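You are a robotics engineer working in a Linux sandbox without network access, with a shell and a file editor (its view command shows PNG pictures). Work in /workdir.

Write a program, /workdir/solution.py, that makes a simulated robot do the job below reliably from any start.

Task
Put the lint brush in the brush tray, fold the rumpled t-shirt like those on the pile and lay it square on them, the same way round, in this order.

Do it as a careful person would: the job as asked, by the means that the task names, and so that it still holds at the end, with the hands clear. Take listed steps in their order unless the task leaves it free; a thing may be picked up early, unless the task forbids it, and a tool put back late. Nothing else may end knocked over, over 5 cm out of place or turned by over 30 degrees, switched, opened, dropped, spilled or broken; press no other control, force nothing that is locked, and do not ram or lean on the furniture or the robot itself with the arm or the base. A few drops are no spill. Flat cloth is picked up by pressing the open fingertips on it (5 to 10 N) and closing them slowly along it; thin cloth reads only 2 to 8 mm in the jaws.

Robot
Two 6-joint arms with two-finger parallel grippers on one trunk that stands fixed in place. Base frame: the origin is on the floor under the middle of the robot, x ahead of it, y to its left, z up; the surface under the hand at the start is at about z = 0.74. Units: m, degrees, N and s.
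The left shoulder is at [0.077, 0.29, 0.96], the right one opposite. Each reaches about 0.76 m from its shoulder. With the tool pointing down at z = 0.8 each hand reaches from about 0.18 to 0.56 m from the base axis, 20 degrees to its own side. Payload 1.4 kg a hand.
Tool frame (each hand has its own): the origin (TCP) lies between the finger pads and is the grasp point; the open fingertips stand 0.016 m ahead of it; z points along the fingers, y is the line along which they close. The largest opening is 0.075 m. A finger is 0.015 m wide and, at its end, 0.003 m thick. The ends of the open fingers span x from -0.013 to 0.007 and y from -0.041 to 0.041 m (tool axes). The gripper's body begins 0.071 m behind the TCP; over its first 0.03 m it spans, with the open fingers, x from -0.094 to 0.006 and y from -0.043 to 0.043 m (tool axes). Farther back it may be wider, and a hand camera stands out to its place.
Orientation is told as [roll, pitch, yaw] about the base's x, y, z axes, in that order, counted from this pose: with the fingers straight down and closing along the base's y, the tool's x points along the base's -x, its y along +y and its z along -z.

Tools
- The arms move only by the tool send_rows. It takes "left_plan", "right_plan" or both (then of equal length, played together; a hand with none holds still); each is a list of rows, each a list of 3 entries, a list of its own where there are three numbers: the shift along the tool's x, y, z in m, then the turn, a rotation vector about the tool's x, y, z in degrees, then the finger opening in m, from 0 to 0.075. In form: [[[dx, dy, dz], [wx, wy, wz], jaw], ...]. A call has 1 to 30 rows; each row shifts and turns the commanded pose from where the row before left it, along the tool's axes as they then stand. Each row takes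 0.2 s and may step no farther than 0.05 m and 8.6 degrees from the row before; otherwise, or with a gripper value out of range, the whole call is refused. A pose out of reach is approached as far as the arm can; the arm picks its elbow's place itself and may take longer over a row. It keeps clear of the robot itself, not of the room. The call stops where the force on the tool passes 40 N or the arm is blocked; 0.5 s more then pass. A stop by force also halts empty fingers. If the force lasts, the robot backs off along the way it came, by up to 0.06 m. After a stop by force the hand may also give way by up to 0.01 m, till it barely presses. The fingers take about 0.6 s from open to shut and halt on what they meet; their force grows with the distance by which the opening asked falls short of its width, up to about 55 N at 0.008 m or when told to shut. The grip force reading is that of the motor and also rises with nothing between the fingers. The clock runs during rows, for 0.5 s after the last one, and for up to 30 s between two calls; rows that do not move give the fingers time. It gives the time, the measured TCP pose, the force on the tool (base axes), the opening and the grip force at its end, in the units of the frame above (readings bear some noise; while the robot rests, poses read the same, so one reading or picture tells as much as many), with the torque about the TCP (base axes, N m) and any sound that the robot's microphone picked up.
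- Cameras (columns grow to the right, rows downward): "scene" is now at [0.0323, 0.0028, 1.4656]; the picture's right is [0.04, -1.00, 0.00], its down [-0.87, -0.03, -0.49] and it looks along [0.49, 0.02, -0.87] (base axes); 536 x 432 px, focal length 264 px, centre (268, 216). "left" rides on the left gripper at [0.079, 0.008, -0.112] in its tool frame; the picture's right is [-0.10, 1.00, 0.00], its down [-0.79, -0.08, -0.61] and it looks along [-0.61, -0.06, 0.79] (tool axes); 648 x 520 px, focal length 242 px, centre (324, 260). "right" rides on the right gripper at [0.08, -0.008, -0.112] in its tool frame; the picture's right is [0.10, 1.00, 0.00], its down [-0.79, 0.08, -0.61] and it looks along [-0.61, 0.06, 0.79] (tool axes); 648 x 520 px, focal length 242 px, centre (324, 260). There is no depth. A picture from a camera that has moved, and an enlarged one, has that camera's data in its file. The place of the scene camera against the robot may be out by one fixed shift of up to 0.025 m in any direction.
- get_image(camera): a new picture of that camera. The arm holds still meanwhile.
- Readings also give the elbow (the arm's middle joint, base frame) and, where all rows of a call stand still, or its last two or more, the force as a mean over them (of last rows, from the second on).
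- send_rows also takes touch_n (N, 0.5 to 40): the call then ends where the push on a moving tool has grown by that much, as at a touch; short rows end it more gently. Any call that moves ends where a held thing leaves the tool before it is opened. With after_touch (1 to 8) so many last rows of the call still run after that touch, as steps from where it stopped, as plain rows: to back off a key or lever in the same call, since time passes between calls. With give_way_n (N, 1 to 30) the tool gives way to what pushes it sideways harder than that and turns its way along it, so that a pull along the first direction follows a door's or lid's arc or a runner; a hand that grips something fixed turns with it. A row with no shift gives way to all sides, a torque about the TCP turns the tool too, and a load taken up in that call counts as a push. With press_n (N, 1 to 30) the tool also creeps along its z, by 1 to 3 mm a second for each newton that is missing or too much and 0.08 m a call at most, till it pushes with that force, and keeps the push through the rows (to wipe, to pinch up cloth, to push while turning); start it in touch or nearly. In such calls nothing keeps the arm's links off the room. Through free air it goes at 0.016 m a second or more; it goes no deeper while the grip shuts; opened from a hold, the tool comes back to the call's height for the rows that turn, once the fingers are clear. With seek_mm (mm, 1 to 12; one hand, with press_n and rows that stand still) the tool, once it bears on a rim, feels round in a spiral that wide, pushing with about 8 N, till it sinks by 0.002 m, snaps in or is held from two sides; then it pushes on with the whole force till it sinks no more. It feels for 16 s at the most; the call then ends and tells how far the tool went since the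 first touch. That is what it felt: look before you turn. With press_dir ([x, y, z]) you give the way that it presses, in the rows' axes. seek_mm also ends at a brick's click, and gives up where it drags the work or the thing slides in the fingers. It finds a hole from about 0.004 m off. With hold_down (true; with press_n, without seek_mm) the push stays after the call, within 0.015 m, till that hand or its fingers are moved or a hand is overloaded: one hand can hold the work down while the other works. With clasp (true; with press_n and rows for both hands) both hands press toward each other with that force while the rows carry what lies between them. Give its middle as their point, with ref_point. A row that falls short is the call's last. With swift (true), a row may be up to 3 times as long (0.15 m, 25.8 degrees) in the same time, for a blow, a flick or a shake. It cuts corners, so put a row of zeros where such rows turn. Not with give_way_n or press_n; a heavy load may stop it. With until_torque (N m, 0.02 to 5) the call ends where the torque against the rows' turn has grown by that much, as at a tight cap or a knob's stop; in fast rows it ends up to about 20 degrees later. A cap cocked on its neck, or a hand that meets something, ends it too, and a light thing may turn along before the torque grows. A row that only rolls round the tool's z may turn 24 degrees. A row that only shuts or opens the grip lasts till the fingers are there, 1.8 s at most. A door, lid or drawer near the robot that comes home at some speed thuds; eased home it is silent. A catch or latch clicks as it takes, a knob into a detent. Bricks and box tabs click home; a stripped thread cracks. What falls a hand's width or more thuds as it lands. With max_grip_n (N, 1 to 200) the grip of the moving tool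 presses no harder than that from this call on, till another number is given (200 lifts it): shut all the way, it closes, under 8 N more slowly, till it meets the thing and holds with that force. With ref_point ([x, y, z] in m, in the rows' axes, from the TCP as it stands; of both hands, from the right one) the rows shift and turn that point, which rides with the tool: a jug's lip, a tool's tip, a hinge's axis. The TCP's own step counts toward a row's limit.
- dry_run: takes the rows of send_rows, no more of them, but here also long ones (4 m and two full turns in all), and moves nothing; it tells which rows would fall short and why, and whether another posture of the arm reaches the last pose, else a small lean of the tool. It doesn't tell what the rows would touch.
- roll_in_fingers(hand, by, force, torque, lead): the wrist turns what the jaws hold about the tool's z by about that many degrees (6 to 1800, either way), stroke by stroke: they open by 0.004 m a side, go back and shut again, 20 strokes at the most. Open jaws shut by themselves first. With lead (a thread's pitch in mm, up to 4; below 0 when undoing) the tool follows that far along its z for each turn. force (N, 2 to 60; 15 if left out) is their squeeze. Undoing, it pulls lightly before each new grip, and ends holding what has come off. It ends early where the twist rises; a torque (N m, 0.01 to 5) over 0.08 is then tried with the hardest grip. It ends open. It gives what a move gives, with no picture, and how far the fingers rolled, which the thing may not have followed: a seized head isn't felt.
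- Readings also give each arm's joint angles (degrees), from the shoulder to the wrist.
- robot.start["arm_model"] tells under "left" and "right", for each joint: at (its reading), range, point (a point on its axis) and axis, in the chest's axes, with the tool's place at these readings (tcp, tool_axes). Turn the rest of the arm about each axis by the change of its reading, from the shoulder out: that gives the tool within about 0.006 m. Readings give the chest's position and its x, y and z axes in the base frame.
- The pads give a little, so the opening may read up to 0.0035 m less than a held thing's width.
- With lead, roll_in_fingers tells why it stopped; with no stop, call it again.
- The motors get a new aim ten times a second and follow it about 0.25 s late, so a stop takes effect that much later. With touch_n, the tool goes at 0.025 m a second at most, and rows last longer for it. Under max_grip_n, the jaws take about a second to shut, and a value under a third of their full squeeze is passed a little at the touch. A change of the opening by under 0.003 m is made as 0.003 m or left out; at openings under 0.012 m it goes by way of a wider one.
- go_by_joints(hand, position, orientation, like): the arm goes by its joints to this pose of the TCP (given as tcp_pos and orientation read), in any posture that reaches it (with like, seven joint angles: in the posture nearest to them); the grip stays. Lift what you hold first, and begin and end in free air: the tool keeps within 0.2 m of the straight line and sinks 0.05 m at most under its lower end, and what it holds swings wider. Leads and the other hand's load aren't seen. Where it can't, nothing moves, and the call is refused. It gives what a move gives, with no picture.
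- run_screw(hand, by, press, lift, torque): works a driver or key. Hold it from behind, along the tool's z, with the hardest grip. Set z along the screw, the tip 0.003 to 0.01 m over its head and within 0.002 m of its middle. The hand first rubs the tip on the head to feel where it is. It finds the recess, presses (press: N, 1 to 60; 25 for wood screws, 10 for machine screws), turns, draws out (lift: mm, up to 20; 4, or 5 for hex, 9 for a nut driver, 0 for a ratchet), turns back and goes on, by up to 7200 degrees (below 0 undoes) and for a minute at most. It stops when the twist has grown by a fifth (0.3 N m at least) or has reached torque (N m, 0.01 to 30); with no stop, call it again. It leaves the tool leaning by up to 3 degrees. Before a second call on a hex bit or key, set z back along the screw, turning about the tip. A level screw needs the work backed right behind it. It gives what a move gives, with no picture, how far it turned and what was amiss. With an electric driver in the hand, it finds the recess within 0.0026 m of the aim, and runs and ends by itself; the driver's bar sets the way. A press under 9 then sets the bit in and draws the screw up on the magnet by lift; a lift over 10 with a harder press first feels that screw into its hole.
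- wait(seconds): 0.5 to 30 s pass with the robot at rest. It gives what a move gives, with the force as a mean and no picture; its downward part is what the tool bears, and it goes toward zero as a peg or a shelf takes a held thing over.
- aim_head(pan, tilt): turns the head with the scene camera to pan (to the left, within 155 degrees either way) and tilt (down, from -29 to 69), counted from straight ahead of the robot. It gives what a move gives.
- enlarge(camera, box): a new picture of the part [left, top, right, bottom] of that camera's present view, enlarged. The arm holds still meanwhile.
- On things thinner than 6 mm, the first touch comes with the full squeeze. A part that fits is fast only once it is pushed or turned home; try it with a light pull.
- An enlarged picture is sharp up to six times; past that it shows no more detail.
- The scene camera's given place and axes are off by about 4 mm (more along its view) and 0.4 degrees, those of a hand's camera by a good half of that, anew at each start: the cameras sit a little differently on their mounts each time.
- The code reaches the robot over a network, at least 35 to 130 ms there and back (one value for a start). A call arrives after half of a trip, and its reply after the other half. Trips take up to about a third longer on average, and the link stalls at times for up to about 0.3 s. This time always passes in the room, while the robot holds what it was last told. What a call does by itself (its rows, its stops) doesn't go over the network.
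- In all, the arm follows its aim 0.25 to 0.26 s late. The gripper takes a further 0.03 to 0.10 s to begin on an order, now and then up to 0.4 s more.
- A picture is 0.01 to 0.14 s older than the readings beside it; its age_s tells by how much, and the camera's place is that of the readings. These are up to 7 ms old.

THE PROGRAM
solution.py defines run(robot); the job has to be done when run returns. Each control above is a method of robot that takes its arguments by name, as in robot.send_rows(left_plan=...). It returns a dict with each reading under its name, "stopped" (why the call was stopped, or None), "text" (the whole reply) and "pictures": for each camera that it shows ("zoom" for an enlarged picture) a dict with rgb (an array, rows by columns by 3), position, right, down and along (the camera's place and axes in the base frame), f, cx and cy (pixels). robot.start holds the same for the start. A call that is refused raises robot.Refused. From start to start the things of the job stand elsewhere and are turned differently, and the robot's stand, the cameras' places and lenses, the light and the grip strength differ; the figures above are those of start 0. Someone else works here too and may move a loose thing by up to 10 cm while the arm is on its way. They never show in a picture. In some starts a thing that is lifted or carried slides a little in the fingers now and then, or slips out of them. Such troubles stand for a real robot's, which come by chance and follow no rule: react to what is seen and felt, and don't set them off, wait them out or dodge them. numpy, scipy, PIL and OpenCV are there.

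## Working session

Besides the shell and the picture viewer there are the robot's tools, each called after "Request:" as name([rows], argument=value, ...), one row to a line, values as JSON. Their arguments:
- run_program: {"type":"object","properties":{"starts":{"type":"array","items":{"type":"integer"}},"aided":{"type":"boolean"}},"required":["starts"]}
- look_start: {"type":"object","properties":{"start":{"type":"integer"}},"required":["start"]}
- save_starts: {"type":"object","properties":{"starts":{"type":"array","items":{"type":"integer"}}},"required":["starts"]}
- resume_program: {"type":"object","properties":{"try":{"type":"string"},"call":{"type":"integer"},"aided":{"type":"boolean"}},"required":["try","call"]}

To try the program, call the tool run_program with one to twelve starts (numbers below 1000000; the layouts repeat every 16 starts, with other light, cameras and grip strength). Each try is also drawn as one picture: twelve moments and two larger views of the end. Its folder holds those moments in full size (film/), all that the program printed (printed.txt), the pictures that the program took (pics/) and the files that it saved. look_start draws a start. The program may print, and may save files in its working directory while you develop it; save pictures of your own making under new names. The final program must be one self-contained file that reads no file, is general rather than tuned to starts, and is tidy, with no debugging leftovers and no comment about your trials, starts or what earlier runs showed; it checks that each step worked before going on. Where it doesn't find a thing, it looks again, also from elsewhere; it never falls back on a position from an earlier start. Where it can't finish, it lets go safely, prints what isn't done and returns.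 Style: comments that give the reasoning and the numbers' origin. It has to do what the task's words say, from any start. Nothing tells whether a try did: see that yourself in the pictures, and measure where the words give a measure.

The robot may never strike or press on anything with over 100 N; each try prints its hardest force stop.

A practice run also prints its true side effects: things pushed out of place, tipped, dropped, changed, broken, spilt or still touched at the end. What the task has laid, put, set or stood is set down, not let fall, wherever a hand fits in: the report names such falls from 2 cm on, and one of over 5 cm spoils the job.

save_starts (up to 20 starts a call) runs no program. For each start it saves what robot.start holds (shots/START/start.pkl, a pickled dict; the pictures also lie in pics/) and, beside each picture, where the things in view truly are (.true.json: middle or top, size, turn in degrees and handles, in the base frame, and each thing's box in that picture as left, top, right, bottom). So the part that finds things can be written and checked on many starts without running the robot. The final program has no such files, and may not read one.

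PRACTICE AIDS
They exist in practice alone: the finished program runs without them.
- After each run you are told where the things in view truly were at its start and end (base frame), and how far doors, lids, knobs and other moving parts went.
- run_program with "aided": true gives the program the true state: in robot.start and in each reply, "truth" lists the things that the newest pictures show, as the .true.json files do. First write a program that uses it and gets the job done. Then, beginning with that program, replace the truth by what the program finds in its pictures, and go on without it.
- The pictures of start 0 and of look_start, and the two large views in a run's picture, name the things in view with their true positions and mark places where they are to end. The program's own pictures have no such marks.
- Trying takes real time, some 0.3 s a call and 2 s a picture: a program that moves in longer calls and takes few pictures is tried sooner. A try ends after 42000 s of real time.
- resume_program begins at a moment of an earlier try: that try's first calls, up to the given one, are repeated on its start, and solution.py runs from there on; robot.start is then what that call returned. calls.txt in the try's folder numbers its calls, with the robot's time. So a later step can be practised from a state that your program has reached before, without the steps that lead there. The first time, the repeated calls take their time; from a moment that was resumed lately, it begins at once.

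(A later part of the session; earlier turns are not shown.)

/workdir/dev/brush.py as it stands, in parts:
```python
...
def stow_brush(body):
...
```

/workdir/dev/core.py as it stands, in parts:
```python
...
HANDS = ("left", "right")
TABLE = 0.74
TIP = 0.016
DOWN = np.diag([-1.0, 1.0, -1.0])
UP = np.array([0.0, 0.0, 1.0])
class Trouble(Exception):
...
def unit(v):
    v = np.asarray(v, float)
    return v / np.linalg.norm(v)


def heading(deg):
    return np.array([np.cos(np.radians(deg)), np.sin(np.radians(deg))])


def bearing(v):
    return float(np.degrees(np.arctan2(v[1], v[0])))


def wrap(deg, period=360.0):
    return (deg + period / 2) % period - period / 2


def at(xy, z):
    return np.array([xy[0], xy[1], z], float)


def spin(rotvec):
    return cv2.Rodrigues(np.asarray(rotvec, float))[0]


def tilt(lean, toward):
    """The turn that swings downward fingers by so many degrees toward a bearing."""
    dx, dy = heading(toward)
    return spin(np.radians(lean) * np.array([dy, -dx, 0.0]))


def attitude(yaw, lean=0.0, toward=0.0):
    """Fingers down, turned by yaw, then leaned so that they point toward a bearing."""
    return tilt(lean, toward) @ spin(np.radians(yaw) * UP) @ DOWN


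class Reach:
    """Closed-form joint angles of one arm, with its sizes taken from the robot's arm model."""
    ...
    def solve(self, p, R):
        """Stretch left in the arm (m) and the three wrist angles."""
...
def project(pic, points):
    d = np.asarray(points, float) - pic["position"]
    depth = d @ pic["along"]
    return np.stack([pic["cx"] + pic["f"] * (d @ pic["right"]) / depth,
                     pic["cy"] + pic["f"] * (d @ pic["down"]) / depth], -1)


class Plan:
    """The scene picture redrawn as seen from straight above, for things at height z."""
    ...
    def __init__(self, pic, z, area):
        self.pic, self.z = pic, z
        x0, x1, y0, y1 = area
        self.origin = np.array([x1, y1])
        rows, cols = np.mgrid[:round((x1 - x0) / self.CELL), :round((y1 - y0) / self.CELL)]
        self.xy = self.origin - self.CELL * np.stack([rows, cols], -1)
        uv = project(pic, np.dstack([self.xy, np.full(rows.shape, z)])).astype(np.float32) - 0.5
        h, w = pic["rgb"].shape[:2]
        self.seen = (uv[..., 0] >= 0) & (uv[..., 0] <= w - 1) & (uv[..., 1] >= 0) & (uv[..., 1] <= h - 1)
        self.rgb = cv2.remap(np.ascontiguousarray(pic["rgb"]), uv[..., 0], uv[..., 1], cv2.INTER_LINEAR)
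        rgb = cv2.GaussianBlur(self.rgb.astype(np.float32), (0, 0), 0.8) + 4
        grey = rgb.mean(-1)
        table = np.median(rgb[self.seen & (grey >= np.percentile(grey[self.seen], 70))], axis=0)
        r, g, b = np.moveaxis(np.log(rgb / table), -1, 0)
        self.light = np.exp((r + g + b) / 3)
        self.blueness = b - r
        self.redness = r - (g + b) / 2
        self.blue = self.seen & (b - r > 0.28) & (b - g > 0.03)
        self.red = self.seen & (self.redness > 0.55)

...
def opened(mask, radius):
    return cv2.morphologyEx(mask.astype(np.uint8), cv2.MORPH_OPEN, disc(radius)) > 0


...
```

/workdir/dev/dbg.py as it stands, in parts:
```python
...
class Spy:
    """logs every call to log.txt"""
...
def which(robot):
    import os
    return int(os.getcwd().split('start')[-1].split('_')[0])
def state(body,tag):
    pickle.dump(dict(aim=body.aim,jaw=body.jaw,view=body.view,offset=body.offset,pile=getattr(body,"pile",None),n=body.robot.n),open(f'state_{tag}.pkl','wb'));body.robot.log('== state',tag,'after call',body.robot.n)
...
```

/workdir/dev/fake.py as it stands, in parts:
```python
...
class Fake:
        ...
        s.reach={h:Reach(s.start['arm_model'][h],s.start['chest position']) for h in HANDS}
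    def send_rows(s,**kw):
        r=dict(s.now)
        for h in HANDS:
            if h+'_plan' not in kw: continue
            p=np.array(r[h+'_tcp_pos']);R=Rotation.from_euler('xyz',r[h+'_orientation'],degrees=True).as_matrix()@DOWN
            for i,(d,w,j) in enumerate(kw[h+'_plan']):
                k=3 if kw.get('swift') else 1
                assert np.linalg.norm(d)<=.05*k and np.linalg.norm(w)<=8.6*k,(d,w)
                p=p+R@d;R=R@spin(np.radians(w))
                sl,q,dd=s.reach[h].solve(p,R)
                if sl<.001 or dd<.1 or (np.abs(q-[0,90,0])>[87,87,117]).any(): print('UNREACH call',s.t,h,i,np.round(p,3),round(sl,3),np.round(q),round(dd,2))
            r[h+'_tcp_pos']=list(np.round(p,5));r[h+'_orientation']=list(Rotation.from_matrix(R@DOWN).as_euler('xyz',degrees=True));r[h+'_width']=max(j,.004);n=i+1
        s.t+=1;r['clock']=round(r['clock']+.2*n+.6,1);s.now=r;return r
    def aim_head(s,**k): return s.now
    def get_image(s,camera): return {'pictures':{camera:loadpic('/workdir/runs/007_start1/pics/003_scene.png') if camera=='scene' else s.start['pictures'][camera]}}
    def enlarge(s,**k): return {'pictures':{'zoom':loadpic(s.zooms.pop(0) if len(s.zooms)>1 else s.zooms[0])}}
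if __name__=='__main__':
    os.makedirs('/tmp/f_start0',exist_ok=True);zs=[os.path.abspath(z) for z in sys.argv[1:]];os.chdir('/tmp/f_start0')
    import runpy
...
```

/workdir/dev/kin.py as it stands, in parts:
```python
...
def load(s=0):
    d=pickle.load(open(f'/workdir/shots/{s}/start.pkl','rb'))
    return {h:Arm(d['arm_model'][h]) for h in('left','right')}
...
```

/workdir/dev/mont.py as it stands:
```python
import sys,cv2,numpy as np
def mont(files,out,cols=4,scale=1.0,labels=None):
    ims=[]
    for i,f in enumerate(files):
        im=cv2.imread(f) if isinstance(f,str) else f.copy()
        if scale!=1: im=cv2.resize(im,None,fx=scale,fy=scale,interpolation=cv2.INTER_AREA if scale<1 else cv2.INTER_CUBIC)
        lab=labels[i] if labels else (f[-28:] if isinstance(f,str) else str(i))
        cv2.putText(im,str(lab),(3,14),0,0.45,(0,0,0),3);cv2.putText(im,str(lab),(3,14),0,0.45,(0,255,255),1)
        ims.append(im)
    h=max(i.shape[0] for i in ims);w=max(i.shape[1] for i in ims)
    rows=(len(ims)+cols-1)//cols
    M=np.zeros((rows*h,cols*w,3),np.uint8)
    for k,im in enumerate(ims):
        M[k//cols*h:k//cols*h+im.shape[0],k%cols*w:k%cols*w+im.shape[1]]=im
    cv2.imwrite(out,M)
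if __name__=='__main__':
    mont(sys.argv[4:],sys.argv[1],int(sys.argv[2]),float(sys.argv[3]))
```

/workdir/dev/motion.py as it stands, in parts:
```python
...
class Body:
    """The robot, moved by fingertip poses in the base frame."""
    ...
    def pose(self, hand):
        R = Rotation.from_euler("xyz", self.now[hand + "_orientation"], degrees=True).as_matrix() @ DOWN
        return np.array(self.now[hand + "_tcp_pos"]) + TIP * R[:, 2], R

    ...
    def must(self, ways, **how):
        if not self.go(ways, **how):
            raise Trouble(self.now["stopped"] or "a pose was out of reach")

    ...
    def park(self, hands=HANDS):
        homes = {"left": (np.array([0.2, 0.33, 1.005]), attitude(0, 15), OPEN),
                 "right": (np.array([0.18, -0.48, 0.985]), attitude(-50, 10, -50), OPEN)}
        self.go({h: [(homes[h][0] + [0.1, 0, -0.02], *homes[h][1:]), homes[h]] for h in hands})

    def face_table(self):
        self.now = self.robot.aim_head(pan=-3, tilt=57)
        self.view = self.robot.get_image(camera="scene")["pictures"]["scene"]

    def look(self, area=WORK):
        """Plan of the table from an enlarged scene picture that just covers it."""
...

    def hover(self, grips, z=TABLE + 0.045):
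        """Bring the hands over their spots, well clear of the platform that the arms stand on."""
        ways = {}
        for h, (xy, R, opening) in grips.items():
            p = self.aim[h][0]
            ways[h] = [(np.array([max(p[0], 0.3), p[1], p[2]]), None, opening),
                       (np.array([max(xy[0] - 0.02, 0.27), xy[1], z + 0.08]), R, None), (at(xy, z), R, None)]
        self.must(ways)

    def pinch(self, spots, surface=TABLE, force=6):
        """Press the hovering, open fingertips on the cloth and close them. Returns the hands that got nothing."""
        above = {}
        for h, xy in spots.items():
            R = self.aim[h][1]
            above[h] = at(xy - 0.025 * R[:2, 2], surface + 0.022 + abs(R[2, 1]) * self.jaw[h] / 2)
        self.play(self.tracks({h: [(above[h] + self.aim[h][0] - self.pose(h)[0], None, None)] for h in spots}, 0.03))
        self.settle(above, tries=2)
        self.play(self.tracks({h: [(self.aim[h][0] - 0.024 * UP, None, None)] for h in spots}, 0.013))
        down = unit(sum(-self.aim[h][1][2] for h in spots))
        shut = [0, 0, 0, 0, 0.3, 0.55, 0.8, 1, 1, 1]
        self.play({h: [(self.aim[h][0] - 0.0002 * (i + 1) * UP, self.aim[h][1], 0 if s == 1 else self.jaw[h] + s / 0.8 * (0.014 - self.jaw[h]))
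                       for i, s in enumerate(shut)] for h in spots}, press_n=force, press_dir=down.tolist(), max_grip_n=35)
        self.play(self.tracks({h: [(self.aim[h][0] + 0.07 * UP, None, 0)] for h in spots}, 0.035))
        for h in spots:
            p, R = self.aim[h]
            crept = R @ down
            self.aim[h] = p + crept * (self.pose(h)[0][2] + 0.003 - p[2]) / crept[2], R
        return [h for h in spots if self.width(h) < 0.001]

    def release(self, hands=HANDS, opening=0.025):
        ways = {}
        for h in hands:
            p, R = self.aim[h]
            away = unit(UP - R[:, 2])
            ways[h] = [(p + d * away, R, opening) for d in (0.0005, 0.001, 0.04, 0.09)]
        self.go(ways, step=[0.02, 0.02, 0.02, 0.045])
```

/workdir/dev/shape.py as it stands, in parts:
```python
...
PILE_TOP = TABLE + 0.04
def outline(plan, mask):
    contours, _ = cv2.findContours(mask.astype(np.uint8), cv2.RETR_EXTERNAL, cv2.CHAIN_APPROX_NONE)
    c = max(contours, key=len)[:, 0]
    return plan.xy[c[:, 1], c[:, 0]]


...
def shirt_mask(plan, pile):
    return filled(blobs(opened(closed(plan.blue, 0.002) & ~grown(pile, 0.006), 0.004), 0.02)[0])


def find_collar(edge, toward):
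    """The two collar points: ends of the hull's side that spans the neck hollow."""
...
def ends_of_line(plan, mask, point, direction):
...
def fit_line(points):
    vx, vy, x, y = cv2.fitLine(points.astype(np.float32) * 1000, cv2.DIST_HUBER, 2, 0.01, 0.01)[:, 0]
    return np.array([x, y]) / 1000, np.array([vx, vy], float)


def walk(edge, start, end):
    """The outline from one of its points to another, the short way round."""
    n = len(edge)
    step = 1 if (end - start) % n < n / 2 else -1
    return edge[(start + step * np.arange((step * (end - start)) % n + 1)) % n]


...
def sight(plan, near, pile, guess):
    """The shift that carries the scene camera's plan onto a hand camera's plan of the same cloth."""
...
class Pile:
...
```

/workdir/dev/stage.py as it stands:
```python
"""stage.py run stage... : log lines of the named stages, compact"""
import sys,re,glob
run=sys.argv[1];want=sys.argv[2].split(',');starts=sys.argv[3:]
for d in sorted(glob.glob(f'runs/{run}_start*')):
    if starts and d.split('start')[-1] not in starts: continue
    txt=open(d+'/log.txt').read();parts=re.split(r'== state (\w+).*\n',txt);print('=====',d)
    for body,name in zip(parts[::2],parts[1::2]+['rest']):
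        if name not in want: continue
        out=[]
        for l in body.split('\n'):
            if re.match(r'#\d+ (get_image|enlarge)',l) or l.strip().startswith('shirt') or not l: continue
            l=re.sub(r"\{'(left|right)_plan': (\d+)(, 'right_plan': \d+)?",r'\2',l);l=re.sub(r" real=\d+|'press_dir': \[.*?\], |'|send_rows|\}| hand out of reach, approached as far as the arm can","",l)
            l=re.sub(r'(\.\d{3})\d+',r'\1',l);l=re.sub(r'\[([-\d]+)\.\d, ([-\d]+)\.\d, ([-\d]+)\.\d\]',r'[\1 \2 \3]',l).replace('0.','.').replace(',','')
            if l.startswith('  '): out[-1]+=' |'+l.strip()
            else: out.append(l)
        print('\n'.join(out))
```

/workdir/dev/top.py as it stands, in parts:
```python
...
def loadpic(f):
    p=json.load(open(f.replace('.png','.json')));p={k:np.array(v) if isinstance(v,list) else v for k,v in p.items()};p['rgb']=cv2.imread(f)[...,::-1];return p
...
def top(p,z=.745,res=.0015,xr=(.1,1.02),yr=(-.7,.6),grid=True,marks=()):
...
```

```bash
cd /workdir; ls runs/017_start1/pics | grep -v json | tr '\n' ' '; python3 dev/stage.py 017 rest | cut -c1-170; cat > dev/m.py <<'E'
"""m.py out cols height file... : montage with a common height"""
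import sys,cv2
from mont import mont
H=int(sys.argv[3]);fs=sys.argv[4:];ims=[cv2.imread(f) for f in fs]
mont([cv2.resize(i,None,fx=H/i.shape[0],fy=H/i.shape[0],interpolation=cv2.INTER_AREA) for i in ims],sys.argv[1],int(sys.argv[2]),1,[f.replace('runs/','').replace('/pics','') for f in fs])
E
python3 dev/m.py view/a.png 4 330 $(ls runs/017_start1/pics/*_right.png runs/017_start1/pics/*_zoom.png | sort | grep -v 000_)
```

```text
065_zoom.png 067_right.png 075_right.png 077_right.png 078_zoom.png 083_zoom.png 086_right.png 092_right.png 094_right.png 095_zoom.png 100_zoom.png 102_right.png 108_right.png 110_right.png 111_zoom.png 117_zoom.png ===== runs/017_start1
#2  13 t=95.6 |r [.465 -.204 .813] [-0 -0 -0] F [-1 0 1] w .049 g .0
sight right [ .47  -.201] [-.006 -.011] .009
#4  2 t=96.7 |r [.465 -.208 .776] [-0 -0 -0] F [1 0 2] w .049 g .1
#5  1 t=97.4 |r [.464 -.211 .776] [-0 -0 -0] F [2 0 0] w .049 g .0
#6  2 t=98.4 |r [.466 -.210 .757] [-0 -0 -0] F [0 0 3] w .049 g .0
#7  10 press_n: 6 max_grip_n: 35 t=102.8 |r [.466 -.203 .756] [2 -0 -0] F [0 1 9] w .003 g 34.4
#8  2 t=103.8 |r [.457 -.208 .793] [0 1 -0] F [-0 0 -2] w .003 g 33.8
#10  4 t=105.2 |r [.45 -.138 .885] [0 1 -0] F [-5 -2 -3] w .003 g 34.1
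#13  6 t=107.1 |r [.455 -.219 .781] [1 -0 -0] F [-0 0 1] w .003 g 34.2
#14  6 t=109.1 |r [.449 -.221 .855] [0 1 -0] F [-1 -0 -3] w .025 g .0
#15  11 t=111.8 |r [.175 -.479 1.011] [-0 -10 -50] F [2 -1 1] w .075 g .1
#17  12 t=114.9 |r [.371 -.211 .813] [-0 -0 -0] F [-2 -0 1] w .035 g .0
sight right [ .38  -.199] [-.004 -.012] .008
#19  2 t=115.9 |r [.377 -.211 .778] [-0 -0 -0] F [0 1 2] w .035 g .0
#20  2 t=116.9 |r [.377 -.210 .756] [-0 0 -0] F [0 -0 5] w .035 g .1
#21  10 press_n: 3 max_grip_n: 35 t=12.2 |r [.377 -.207 .756] [1 0 -0] F [3 1 7] w .002 g 32.9
#22  2 t=121.2 |r [.370 -.209 .808] [0 1 -0] F [0 -0 -3] w .002 g 32.8
#24  4 t=122.6 |r [.364 -.142 .881] [0 1 -0] F [-0 -1 -3] w .002 g 32.1
#27  6 t=124.5 |r [.369 -.221 .775] [0 -0 -0] F [-0 0 2] w .002 g 32.7
#28  6 t=126.5 |r [.362 -.223 .855] [0 1 -0] F [-3 0 -2] w .024 g .0
#29  10 t=129.0 |r [.176 -.481 1.006] [-0 -10 -50] F [2 -3 1] w .074 g .1
#31  22 t=134.1 |r [.296 -.190 .808] [-0 -0 89] F [0 -0 3] w .049 g .1
sight right [ .3   -.179] [ .    -.003] .023
#33  2 t=135.1 |r [.299 -.184 .778] [-0 0 89] F [-1 -2 2] w .049 g .0
#34  2 t=136.1 |r [.299 -.184 .758] [-0 0 89] F [-0 0 8] w .049 g .0
#35  10 press_n: 12 max_grip_n: 35 t=14.4 |r [.303 -.186 .757] [-1 1 89] F [-1 -0 15] w .005 g 34.5
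#36  2 t=141.4 |r [.295 -.188 .808] [0 0 89] F [-1 -0 -2] w .005 g 34.8
#38  4 t=142.8 |r [.294 -.123 .883] [0 0 89] F [-2 -2 -2] w .005 g 34.3
#41  6 t=144.7 |r [.295 -.203 .771] [-0 -0 89] F [-0 1 1] w .005 g 34.0
#42  6 t=151.3 |r [.289 -.208 .853] [0 0 89] F [-0 -1 -4] w .025 g .1
#43  20 t=155.8 |r [.176 -.483 1.000] [-0 -10 -50] F [2 -3 3] w .075 g .0
```

View /workdir/view/a.png

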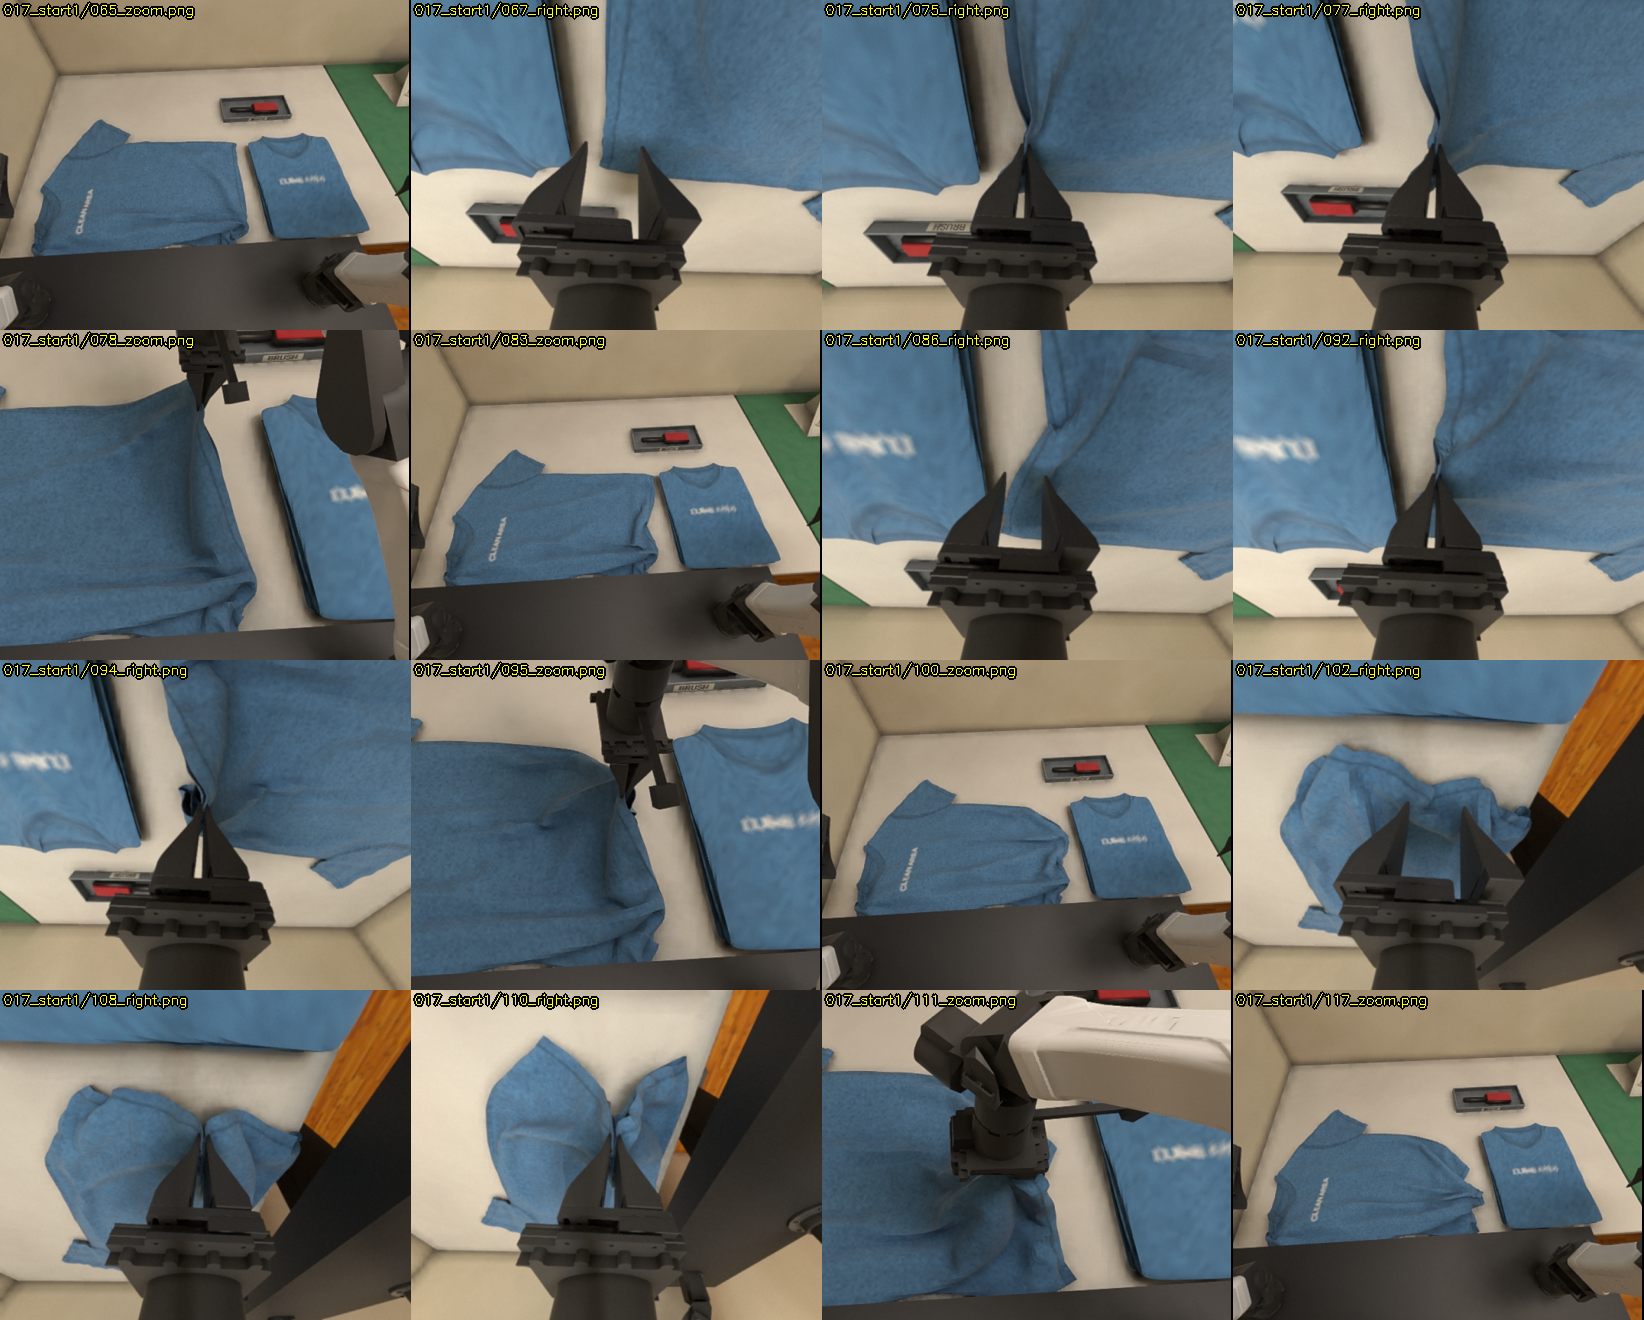

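```bash
cd /workdir; cat > /tmp/band.py <<'E'
import sys,re,glob;sys.path.insert(0,'dev')
from top import *
from core import *
from mont import mont
ims=[];labs=[]
for s in range(6):
    d=f'runs/016_start{s}';L=open(d+'/log.txt').read().split('\n')
    pics=sorted(glob.glob(d+'/pics/0[1-9]*_left.png'));k=0
    for i,l in enumerate(L):
        if l.startswith('== state flat'): break
        if l.startswith('sight left'):
            j=next(j for j in range(i,len(L)) if 'press_n' in L[j])
            def tip(line):
                v=re.findall(r'\[(.*?)\]',line);p=np.array(eval(v[0]));R=Rotation.from_euler('xyz',eval(v[1]),degrees=True).as_matrix()@DOWN
                return p+TIP*R[:,2]
            a,b=tip(L[j-1]),tip(L[j+1]);w=re.search(r'w ([\d.]+)',L[j+1]).group(1)
            p=loadpic(pics[k]);k+=1
            im=top(p,z=.76,res=.0007,xr=(.5,.7),yr=(-.08,.16),marks=[a,b]);ims.append(im);labs.append(f's{s} w{w} z{a[2]:.3f} {b[2]:.3f}')
mont(ims,'view/a.png',4,1,labs)
E
python3 /tmp/band.py
```

```text
(no output)
```

View /workdir/view/a.png

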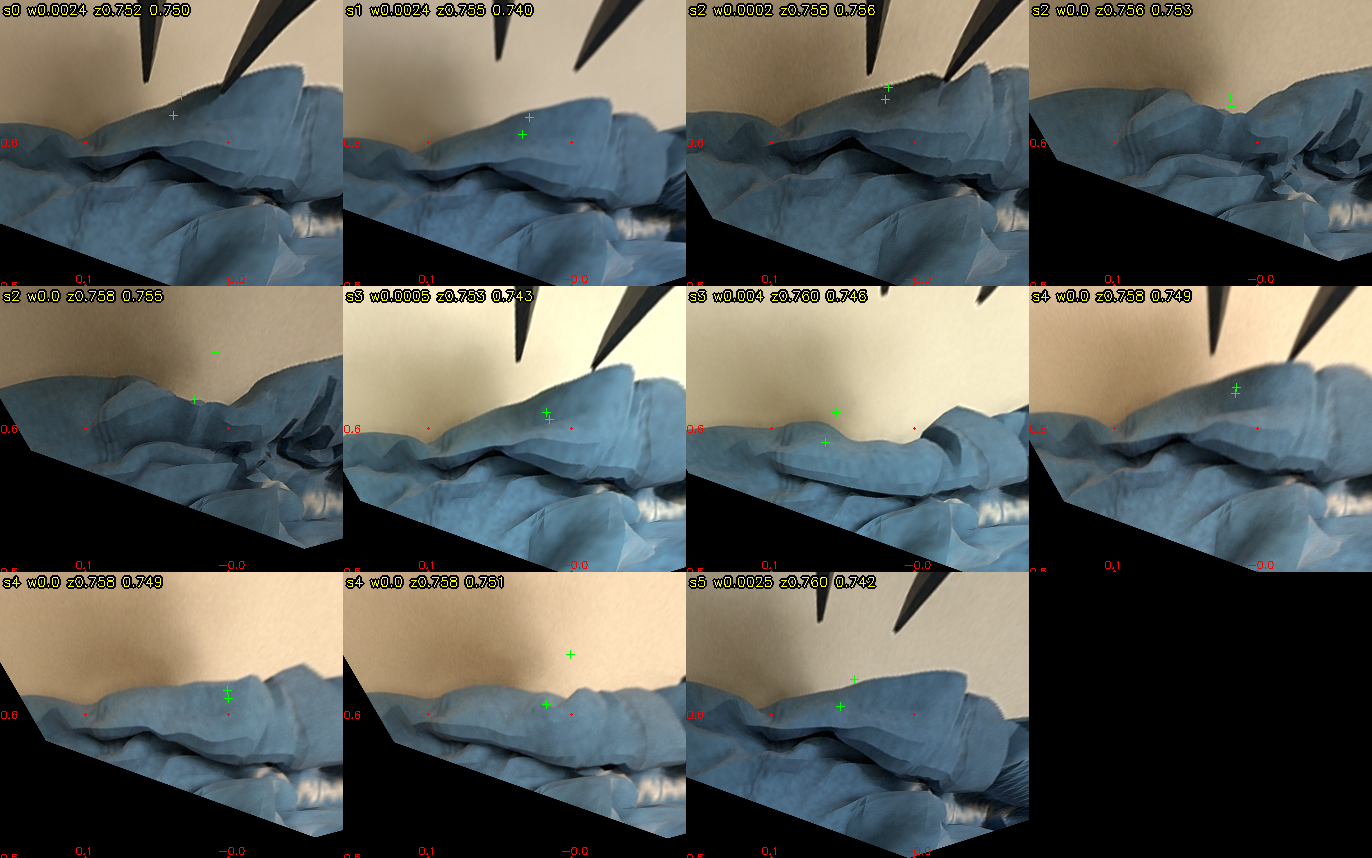

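```bash
cd /workdir; cp dev/cloth.py dev/old/cloth2.py; cp dev/motion.py dev/old/motion2.py; cp dev/shape.py dev/old/shape2.py
cat > dev/clear.py <<'E'
"""capsule model of the arms: clearance between them, to the wall, platform and table"""
import pickle,numpy as np
from core import *
S=pickle.load(open('/workdir/shots/1/start.pkl','rb'))
REACH={h:Reach(S['arm_model'][h],S['chest position']) for h in HANDS}
def parts(h,tcp,R):
    r=REACH[h];wrist=tcp-R@r.tool;out=at(unit(wrist[:2]-r.base),0);z=R[:,2];u=unit([z@out,z[2]])
    v=np.array([np.linalg.norm(wrist[:2]-r.base),wrist[2]])-r.neck*u-r.shoulder;d=np.linalg.norm(v)
    a=np.arccos(np.clip((d*d+r.upper**2-r.fore**2)/(2*d*r.upper),-1,1));e=r.shoulder+r.upper*heading(bearing(v)+np.degrees(a))
    P=lambda q:at(r.base,q[1])+out*q[0]
    T=lambda *q:tcp+R@np.array(q)
    segs={'base':(at(r.base,.89),P(r.shoulder),.05),'upper':(P(r.shoulder),P(e),.045),'fore':(P(e),P(r.shoulder+v),.045),'neck':(P(r.shoulder+v),wrist,.04),
          'hand':(wrist,T(-.044,0,-.105),.036),'rail':(T(-.044,-.025,-.09),T(-.044,.025,-.09),.03),'rail2':(T(-.075,0,-.086),T(-.01,0,-.086),.02),'cam':(T(-.02,0,-.125),T(.08,0,-.115),.018),'finger':(T(-.04,0,-.07),T(0,0,.006),.01)}
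    s=np.linspace(0,1,9)[:,None]
    return {k:(a+(b-a)*s,rad) for k,(a,b,rad) in segs.items()}
def clearance(poses):
    P={h:parts(h,*poses[h]) for h in HANDS};out=[]
    for k,(a,ra) in P['left'].items():
        for m,(b,rb) in P['right'].items(): out.append((np.linalg.norm(a[:,None]-b,axis=2).min()-ra-rb,f'L{k}-R{m}'))
    for h in HANDS:
        for k,(a,r) in P[h].items():
            out.append((.495-a[:,1].max()-r+.015,f'{h} {k}-wall'))
            if k not in('base','upper'): out.append((np.hypot(np.maximum(a[:,0]-.152,0),np.maximum(a[:,2]-.89,0)).min()-r+.01,f'{h} {k}-platform'))
            if k!='finger':
                top=np.where((a[:,1]<-.24)&(a[:,0]<.56),.78,.74);out.append(((a[:,2]-top).min()-r+.015,f'{h} {k}-table'))
            if k not in('base','upper'): out.append((np.linalg.norm(a[:,:2]-[0,0],axis=1).min()-r-.04,f'{h} {k}-post'))
    return min(out)
E
python3 - <<'E'
import re
s=open('/workdir/dev/fake.py').read()
a=s.index("    def send_rows");b=s.index("    def aim_head")
s=s[:a]+'''    def send_rows(s,**kw):
        r=dict(s.now);pose={h:(np.array(r[h+'_tcp_pos']),Rotation.from_euler('xyz',r[h+'_orientation'],degrees=True).as_matrix()@DOWN) for h in HANDS}
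        n=max(len(v) for k,v in kw.items() if k.endswith('_plan'));worst=(1,'');bad=None
        for i in range(n):
            for h in HANDS:
                if h+'_plan' not in kw: continue
                d,w,j=kw[h+'_plan'][i];p,R=pose[h];k=3 if kw.get('swift') else 1
                assert np.linalg.norm(d)<=.05*k and np.linalg.norm(w)<=8.6*k,(d,w)
                p=p+R@d;R=R@spin(np.radians(w));pose[h]=p,R
                sl,q,dd=s.reach[h].solve(p,R)
                if sl<.001 or dd<.1 or (np.abs(q-[0,90,0])>[87,87,117]).any(): bad=(h,i,np.round(p,3),round(sl,3),np.round(q),round(dd,2))
                r[h+'_tcp_pos']=list(np.round(p,5));r[h+'_orientation']=list(Rotation.from_matrix(R@DOWN).as_euler('xyz',degrees=True));r[h+'_width']=max(j,.004)
            c=clearance(pose)
            if c[0]<worst[0]: worst=(round(c[0],3),c[1],i,[np.round(pose[h][0],2).tolist() for h in HANDS])
        if bad: print('UNREACH call',s.t,*bad)
        if worst[0]<.015: print('CLOSE call',s.t,*worst)
        s.t+=1;r['clock']=round(r['clock']+.2*n+.6,1);s.now=r;return r
'''+s[b:]
s=s.replace("from core import *","from core import *\nfrom clear import clearance")
open('/workdir/dev/fake.py','w').write(s)
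E
python3 - <<'E'
import sys;sys.path.insert(0,'/workdir/dev')
from clear import *
for h in HANDS:
    R=Rotation.from_euler('xyz',S[h+'_orientation'],degrees=True).as_matrix()@DOWN
    print(parts(h,np.array(S[h+'_tcp_pos']),R)['upper'][0][-1],S[h+'_elbow'],REACH[h].tool,REACH[h].neck,REACH[h].upper,REACH[h].fore,REACH[h].limit)
E
```

```text
[0.11976919 0.24646649 1.21704973] [0.119, 0.247, 1.217] [ 4.40287798e-02 -5.29666303e-06  1.66318597e-01] 0.07404791908970555 0.26400299240728303 0.25219480565626246 [[ -88.   88.]
 [   2.  178.]
 [-118.  118.]]
[ 0.10966259 -0.25768257  1.220103  ] [0.1101, -0.258, 1.22] [ 4.39443290e-02 -4.34385734e-05  1.66299700e-01] 0.07393245456578443 0.2639848669905152 0.25224612980182665 [[ -88.   88.]
 [   2.  178.]
 [-118.  118.]]
```

```bash
cd /workdir; python3 - <<'E'
s=open('dev/core.py').read()
s=s.replace("self.pic, self.z = pic, z\n","self.pic, self.z, self.area = pic, z, area\n")
open('dev/core.py','w').write(s)
s=open('dev/motion.py').read()
a=s.index("    def hover(");b=s.index("    def pinch(")
s=s[:a]+'''    def level(self, hand, xy, yaw, surface=TABLE):
        """An attitude that reaches the spot with both fingertips equally low: it leans only about the closing line."""
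        reach = self.reach[hand]
        if np.cos(np.radians(yaw)) > 0.5 and xy[0] < 0.275:
            return attitude(yaw, min(22, 400 * (0.275 - xy[0])), yaw + 180)
        toward = yaw if abs(wrap(yaw - reach.toward(xy))) < 90 else yaw + 180
        options = [attitude(yaw, lean, toward) for lean in range(0, 57, 2)]
        slack = [min(reach.slack(at(xy, surface + 0.05), R), 0.014) for R in options]
        return options[int(np.argmax(slack))]

    def hover(self, grips, z=TABLE + 0.045):
        """Bring the hands over their spots, well clear of the platform that the arms stand on."""
        ways = {}
        for h, (xy, R, opening) in grips.items():
            p = self.aim[h][0]
            ways[h] = [(np.array([max(p[0], 0.3, xy[0] - 0.05), p[1], min(p[2], 0.95)]), None, opening),
                       (np.array([max(xy[0] - 0.01, 0.25), xy[1], z + 0.06]), R, None), (at(xy, z), R, None)]
        self.must(ways)

'''+s[b:]
a=s.index("    def release(")
s=s[:a]+'''    def release(self, sweeps, opening=0.025):
        """Open, brush the edge that stood in the jaws flat by the given sweep, and draw back."""
        ways = {}
        for h, sweep in sweeps.items():
            p, R = self.aim[h]
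            away = unit(UP - R[:, 2])
            swept = p + at(sweep, 0.002)
            ways[h] = [(p + 0.0005 * UP, R, opening), (p + 0.001 * UP, R, opening), (swept, R, opening),
                       (swept + 0.04 * away, R, opening), (swept + 0.09 * away, R, opening)]
        self.go(ways, step=[0.02, 0.02, 0.012, 0.02, 0.045])
'''
open('dev/motion.py','w').write(s)
E
cat > dev/cloth.py <<'E'
from shape import *

LENGTH, BODY, WIDTH = 0.677, 0.5, 0.286
FLAP = (BODY - WIDTH) / 2
X, Y = np.array([1.0, 0.0]), np.array([0.0, 1.0])


def take(body, plan, pile, grips, surface=TABLE, force=6):
    """grips: hand -> (xy, yaw, opening). Each hand checks its spot with its own camera, then pinches."""
    todo, spots = list(grips), {}
    for attempt in range(3):
        over = {}
        for h in todo:
            xy, yaw, opening = grips[h]
            xy = np.maximum(xy + body.offset[h], [0.222, -1])
            over[h] = xy, body.level(h, xy, yaw, surface), opening
        if attempt:
            body.must({h: (at(xy, surface + 0.05), R, opening) for h, (xy, R, opening) in over.items()})
        else:
            body.hover(over, surface + 0.05)
        for h in todo:
            shift, wrong = sight(plan, body.glance(h, over[h][0], plan.z), pile, body.offset[h])
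            body.robot.log('sight', h, grips[h][0].round(3), shift.round(3), round(wrong, 3))
            if not attempt and wrong < 0.04:
                body.offset[h] = shift
            if wrong > 0.1 or attempt:
                shift = body.offset[h]
            spots[h] = np.maximum(grips[h][0] + shift, [0.22, -1])
        todo = body.pinch({h: spots[h] for h in todo}, surface, force + 2 * attempt)
        if not todo:
            return spots
    raise Trouble("the fingers got no cloth")


class Line:
    """The shirt held along y between both hands, as on a clothes line."""

    def __init__(self, body, span, yaws, left=0.425):
        self.body, self.span, self.yaws, self.left = body, span, yaws, left

    def move(self, path, step=0.04, rest=0, **how):
        """path: x, z and how much shorter than the taut span the line is there."""
        ways = {h: [] for h in HANDS}
        for x, z, ease in path:
            pitch = np.clip(220 * (z - 0.95), 0, 75) - np.clip(200 * (0.34 - x), 0, 20)
            for h, y in (("left", self.left), ("right", self.left - self.span + ease)):
                ways[h].append((np.array([x, y, z]), tilt(pitch, 0) @ attitude(self.yaws[h]), None))
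        self.last = path[-1]
        self.body.must(ways, step=step, rest=rest, **how)

    def measured(self):
        return self.body.pose("left")[0][1] - self.body.pose("right")[0][1]

    def tighten(self, lag):
        """Draw the hands apart till the cloth holds them back by this much."""
        for _ in range(5):
            behind = self.span - self.measured()
            self.body.robot.log('span', round(self.span, 3), round(behind, 3))
            if behind > lag - 0.004:
                break
            self.span += max(0.02, lag + 0.005 - behind)
            self.move([self.last], step=0.02, rest=1)
        self.span += lag - (self.span - self.measured())


def lay(body, line, lag=0.028, near=0.235, out=0.7, mid=0.62, top=1.32):
    line.move([(0.52, top, 0)], rest=1)
    line.tighten(lag)
    body.robot.get_image(camera="scene")
    line.move([(0.5, top + 0.01, 0), (out, top - 0.02, 0), (mid, 1.13, 0.01), (near + 0.09, 0.85, lag), (near, 0.785, lag + 0.01), (near, 0.752, lag + 0.015)],
              step=[0.02, 0.047, 0.047, 0.04, 0.03, 0.02])
    body.release({"left": 0.008 * Y, "right": -0.005 * Y})
    body.park()


def spread(body, pile, from_tip=0.2, inset=0.005, hem_in=FLAP, hem_yaw=50, line_yaw=-20, **how):
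    plan = body.look()
    plan = Plan(plan.pic, TABLE + 0.03, plan.area)
    mask = shirt_mask(plan, pile.mask)
    edge = outline(plan, mask)
    tip = edge[np.argmax(edge @ [0.6, 1])]
    shoulder = ends_of_line(plan, mask, tip - from_tip * Y, X)[1] - inset * X
    take(body, plan, pile, {"right": (shoulder, 25, 0.035)}, force=5)
    body.must({"right": [(at(shoulder + [0.03, 0.0], 0.83), None, None), (np.array([0.6, -0.13, 0.87]), attitude(-20), None)]})
    plan = body.look()
    mask = shirt_mask(plan, pile.mask)
    edge = outline(plan, mask)
    corner = edge[np.argmax(edge @ [-1, 1])]
    hem = ends_of_line(plan, mask, corner - hem_in * Y, X)[0] + 0.008 * X
    take(body, plan, pile, {"left": (hem, hem_yaw, 0.05)})
    line = Line(body, 0.56, {"left": line_yaw, "right": -75})
    body.must({"left": (np.array([0.38, 0.3, 0.95]), attitude((hem_yaw + line_yaw) / 2), None), "right": (np.array([0.56, -0.14, 0.97]), attitude(-50), None)})
    lay(body, line, **how)


def side_line(plan, mask, ys, end):
    point, axis = fit_line(np.array([ends_of_line(plan, mask, y * Y, X)[end] for y in ys]))
    return point, axis * np.sign(axis[1])


def arch(start, end, tuck, bulge=0.25, count=8):
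    """Path of a folded edge: it hangs straight down from the fingers while the cloth peels off and settles."""
    half = np.linalg.norm(end - start) / 2 + tuck
    path = []
    for t in np.linspace(-1, 1, count + 1)[1:]:
        q = np.array([t, 1 - abs(t)])
        q += bulge * (unit(q) - q)
        path.append(at((start + end) / 2 + q[0] * (end - start) / 2, TABLE + 0.01 + 0.005 * (t + 1) + 0.92 * half * q[1]))
    return path


def fold_far(body, pile, width=WIDTH, bulge=0.25):
    plan = body.look()
    mask = shirt_mask(plan, pile.mask)
    edge = outline(plan, mask)
    low, high = np.percentile(edge[:, 1], [1, 99])
    point, axis = side_line(plan, mask, np.linspace(low + 0.06, high - 0.05, 25), 0)
    across = np.array([axis[1], -axis[0]])
    collar = find_collar(edge, -axis)
    corner, tip = (edge[np.argmax(edge @ d)] for d in (across + axis, across - 0.5 * axis))
    top = walk(edge, int(np.argmax(edge @ (across - 0.5 * axis))), int(np.argmax(edge @ -axis)))
    top = top[np.linalg.norm(top - tip, axis=1) > 0.022]
    top = top[top[:, 0] < 0.68]
    body.robot.log('far', point.round(3), round(bearing(axis), 1), 'collar', collar and [round((c - point) @ across, 3) for c in collar[:2]], 'corner', corner, 'tip', tip, top[0])
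    grips = {"left": (corner - 0.016 * across - 0.006 * axis, 5, 0.045), "right": (top[0] + 0.006 * axis, 22, 0.04)}
    spots = take(body, plan, pile, grips)
    ways, sweeps = {}, {}
    for h, out in (("left", axis), ("right", -axis)):
        beyond = (grips[h][0] - point) @ across - width - 0.004
        end = spots[h] - 2 * beyond * across - 0.008 * out
        ways[h] = [(p, tilt(15 * (1 - k / 3.5), 0) @ attitude(grips[h][1] * (1 - k / 7)), None) for k, p in enumerate(arch(spots[h], end, 0, bulge))]
        sweeps[h] = -0.015 * across
    body.must({h: way[1:] for h, way in ways.items()}, step=0.025)
    body.release(sweeps)
    body.park()


def strip_of(plan, mask):
    edge = outline(plan, mask)
    low, high = np.percentile(edge[:, 1], [1, 99])
    ys = np.linspace(low + 0.05, high - 0.04, 25)
    (near, a), (far, b) = side_line(plan, mask, ys, 0), side_line(plan, mask, ys, 1)
    axis = unit(a + b)
    return edge, (near, a), (far, b), axis, np.array([axis[1], -axis[0]])


def fold_over(body, pile, overlap=0.033, high=1.09):
    plan = body.look()
    mask = shirt_mask(plan, pile.mask)
    edge, near, far, axis, across = strip_of(plan, mask)
    ends = {"left": ends_of_line(plan, mask, near[0] + 0.022 * across, near[1]), "right": ends_of_line(plan, mask, far[0] - 0.022 * across, far[1])}
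    body.robot.log('strip', round(bearing(near[1]), 1), round(bearing(far[1]), 1), round((far[0] - near[0]) @ across, 3), ends)
    spots = take(body, plan, pile, {h: (ends[h][0] + 0.006 * axis, bearing(across), 0.04) for h in HANDS})
    length = np.mean([np.linalg.norm(b - a) for a, b in ends.values()])
    span = np.linalg.norm(spots["right"] - spots["left"]) + 0.008
    x = {"left": 0.24, "right": 0.24 + span}

    def go(stops, step):
        body.must({h: [(np.array([x[h], y if np.isscalar(y) else y[h], z]), tilt(lean, 90) @ tilt(back if h == "left" else 0, 180) @ attitude(0), None) for y, z, lean, back in stops] for h in HANDS}, step=step)

    start = np.mean([s[1] for s in spots.values()])
    hem = start + length - (high - TABLE) + 0.03
    go([(start, 0.86, 0, 15), (start, high, 20, 0), (start + 0.02, high - 0.005, 20, 0), (hem - 0.1, 0.875, 20, 10)], 0.04)
    land = {}
    for h in HANDS:
        near_plan = body.glance(h, (x[h], hem), size=0.15)
        seen = near_plan.xy[opened(near_plan.blue, 0.004) & (np.abs(near_plan.xy[..., 0] - x[h] - (0.03 if h == "left" else -0.03)) < 0.025)]
        land[h] = (np.percentile(seen[:, 1], 99.5) if len(seen) else hem) + overlap - 0.02
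    body.robot.log('hem', round(hem, 3), land)
    body.robot.get_image(camera="scene")
    go([({h: land[h] - 0.03 for h in HANDS}, 0.8, 20, 15), (land, 0.775, 20, 15), (land, 0.758, 20, 15)], 0.025)
    body.release({h: 0.022 * Y for h in HANDS})
    body.park()


def stack(body, pile, below=0.055, near=0.19):
    plan = body.look()
    plan = Plan(plan.pic, TABLE + 0.012, plan.area)
    mask = shirt_mask(plan, pile.mask)
    edge, left, right, axis, across = strip_of(plan, mask)
    grips, hang = {}, []
    for h, (point, direction), inward, yaw in (("left", left, across, -90), ("right", right, -across, 90)):
        fold, shoulder = ends_of_line(plan, mask, point + 0.02 * inward, direction)
        side = ends_of_line(plan, mask, shoulder - below * axis, inward)[0]
        grips[h] = side + 0.004 * inward, bearing(across) + yaw, 0.05
        hang.append((side - fold) @ axis)
    body.robot.log('packet', round(bearing(axis), 1), round((right[0] - left[0]) @ across, 3), np.round(hang, 3), round(np.ptp(edge @ axis), 3), grips)
    spots = take(body, plan, pile, grips, surface=TABLE + 0.003)
    carry(body, pile, spots, np.mean(hang), near)


def carry(body, pile, spots, hang, near):
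    span = np.linalg.norm(spots["right"] - spots["left"]) - 0.02
    mid = (spots["left"] + spots["right"]) / 2
    first = bearing(spots["right"] - spots["left"])

    def go(stops, step, **how):
        ways = {h: [] for h in HANDS}
        for xy, z, turn in stops:
            for h, sign, yaw in (("left", -1, -90 + turn * 75 / 90), ("right", 1, 90 + turn)):
                ways[h].append((at(np.array(xy) + sign * span / 2 * heading(turn), z), attitude(yaw), None))
        body.must(ways, step=step, **how)

    y = pile.middle[1]
    high = PILE_TOP + hang + 0.035
    go([(mid - [0, 0.04], 0.87, first), (mid - [0, 0.14], 1.0, -10), ((0.34, -0.2), high, -45), ((0.3, y), high, -90), ((near + 0.01, y), high, -90)], 0.035, rest=2)
    body.robot.get_image(camera="scene")
    body.robot.get_image(camera="right")
    end = np.percentile(pile.edge[:, 0], 3) + hang
    go([((near, y), high - 0.03, -90), ((near + 0.04, y), high - 0.065, -90), ((end - 0.035, y), PILE_TOP + 0.09, -90), ((end, y), PILE_TOP + 0.05, -90), ((end, y), PILE_TOP + 0.015, -90)], 0.025)
    body.robot.get_image(camera="scene")
    body.robot.get_image(camera="right")
    body.release({"left": 0.03 * heading(126), "right": -0.025 * Y}, opening=0.03)
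    body.go({"left": (np.array([0.3, 0.0, 0.98]), attitude(-45), None)})
    body.park()
E
cat > /tmp/sim.py <<'E'
import sys,os;sys.path.insert(0,'/workdir/dev')
import fake,cloth,dbg,shape,motion
from cloth import *
from top import loadpic
os.makedirs('/tmp/f_start0',exist_ok=True)
Z='/workdir/runs/016_start1/pics/030_zoom.png'
base=loadpic(Z)
def paint(poly):
    """the start picture with the shirt replaced by a polygon"""
    p=dict(base);im=p['rgb'].copy();q=dict(p,position=p['position']+[.004,.001,-.013])
    P=lambda pts:np.round(project(q,[(x,y,.745) for x,y in pts])).astype(np.int32)
    cv2.fillPoly(im,[P([(.19,.3),(.66,.3),(.66,-.18),(.63,-.25),(.19,-.25)])],[200,185,165]);cv2.fillPoly(im,[P(poly)],[65,105,145]);p['rgb']=im;return p
DOWNP=[(.215,.435),(.6,.435),(.6,.05),(.66,.02),(.72,-.08),(.5,-.2),(.44,-.225),(.43,-.21),(.36,-.2),(.29,-.21),(.278,-.225),(.215,-.205)]
STRIP=[(.215,.435),(.5,.435),(.5,-.205),(.44,-.225),(.43,-.21),(.36,-.2),(.29,-.21),(.278,-.225),(.215,-.205)]
PACK=[(.218,-.2),(.5,-.2),(.5,.14),(.44,.16),(.43,.145),(.36,.135),(.29,.145),(.278,.16),(.218,.14)]
class F(fake.Fake):
    cur=base
    def enlarge(s,**k): return {'pictures':{'zoom':s.cur}}
os.chdir('/tmp/f_start0');f=F([]);r=dbg.Spy(f);b=Body(r);b.face_table();b.park();b.view=loadpic('/workdir/runs/016_start1/pics/002_scene.png')
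cloth.sight=lambda plan,near,pile,guess:(guess,0)
g0=Body.glance
def glance(self,hand,xy,z=.745,size=.12):
    p=g0(self,hand,xy,z,size);p.blue[:]=False;return p
Body.glance=glance
pile=Pile(b.look());print(pile.middle,pile.length,pile.width,pile.yaw)
def stage(n,fn,poly=None,**k):
    print('--',n,'from call',f.t)
    if poly: f.cur=paint(poly)
    fn(b,pile,**k)
if __name__=='__main__':
    stage('spread',spread);stage('far',fold_far,DOWNP);stage('over',fold_over,STRIP);stage('stack',stack,PACK);print(f.now['clock'])
E
python3 /tmp/sim.py 2>&1 | cut -c1-200; grep -v "^#\|^  " /tmp/f_start0/log.txt | cut -c1-250
```

```text
[ 0.36881494 -0.389617  ] 0.3566902160644531 0.2831850891113281 0.8615261912345886
-- spread from call 1
-- far from call 23
-- over from call 31
CLOSE call 37 0.012 Lfore-Rfore 4 [[0.24, 0.1, 0.81], [0.49, 0.09, 0.81]]
CLOSE call 38 0.013 Lhand-Rcam 7 [[0.26, 0.13, 0.86], [0.48, 0.12, 0.86]]
-- stack from call 40
CLOSE call 45 0.012 Lfore-Rfore 4 [[0.23, 0.05, 0.88], [0.48, 0.05, 0.88]]
CLOSE call 47 0.013 left fore-post 6 [[0.19, -0.25, 1.08], [0.19, -0.51, 1.09]]
127.8
sight right [0.609 0.038] [0. 0.] 0
sight left [0.225 0.059] [0. 0.] 0
span 0.56 -0.0
span 0.593 -0.0
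span 0.626 -0.0
span 0.659 -0.0
span 0.692 -0.0
far [0.211 0.098] 90.0 collar [np.float64(0.059), np.float64(0.235)] corner [0.598 0.432] tip [ 0.714 -0.082] [ 0.68  -0.102]
sight left [0.582 0.426] [0. 0.] 0
sight right [ 0.68  -0.096] [0. 0.] 0
strip 89.8 90.0 0.288 {'left': (array([ 0.23279879, -0.2140359 ]), array([0.23474656, 0.43296117])), 'right': (array([ 0.47744791, -0.21458726]), array([0.47771829, 0.4324127 ]))}
sight left [ 0.233 -0.208] [0. 0.] 0
sight right [ 0.477 -0.209] [0. 0.] 0
hem 0.119 {'left': np.float64(0.13168841968102232), 'right': np.float64(0.13168841968102232)}
packet 90.5 0.281 [0.286 0.288] 0.36 {'left': (array([0.21795488, 0.08698629]), -89.53612336621218, 0.05), 'right': (array([0.49025731, 0.08980767]), 90.46387663378782, 0.05)}
sight left [0.218 0.087] [0. 0.] 0
sight right [0.49 0.09] [0. 0.] 0
```

```bash
cd /workdir; sed -i 's/overlap=0.033, high=1.09/overlap=0.033, high=1.115/' dev/cloth.py; cat > solution.py <<'E'
import sys;sys.path.insert(0,'/workdir/dev')
from cloth import *
import dbg,traceback
def run(robot):
    n=dbg.which(robot)%6;robot=dbg.Spy(robot);b=Body(robot);b.face_table();b.park()
    try:
        stow_brush(b);dbg.state(b,'brush')
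        pile=Pile(b.look());b.pile=pile
        spread(b,pile,from_tip=[.2,.2,.19,.19,.18,.21][n],inset=[.005,.012,.005,.012,.008,.008][n],line_yaw=[-20,-35][n%2]);dbg.state(b,'flat')
        fold_far(b,pile);dbg.state(b,'strip')
        fold_over(b,pile);dbg.state(b,'packet')
        stack(b,pile);dbg.state(b,'done')
    except Exception as e: print(repr(e),traceback.format_exc().split('\n')[-6:-3]);return
    b.look();b.look((.16,.62,-.6,-.2))
E
cp -r dev /tmp/dev_018
```

```text
(no output)
```

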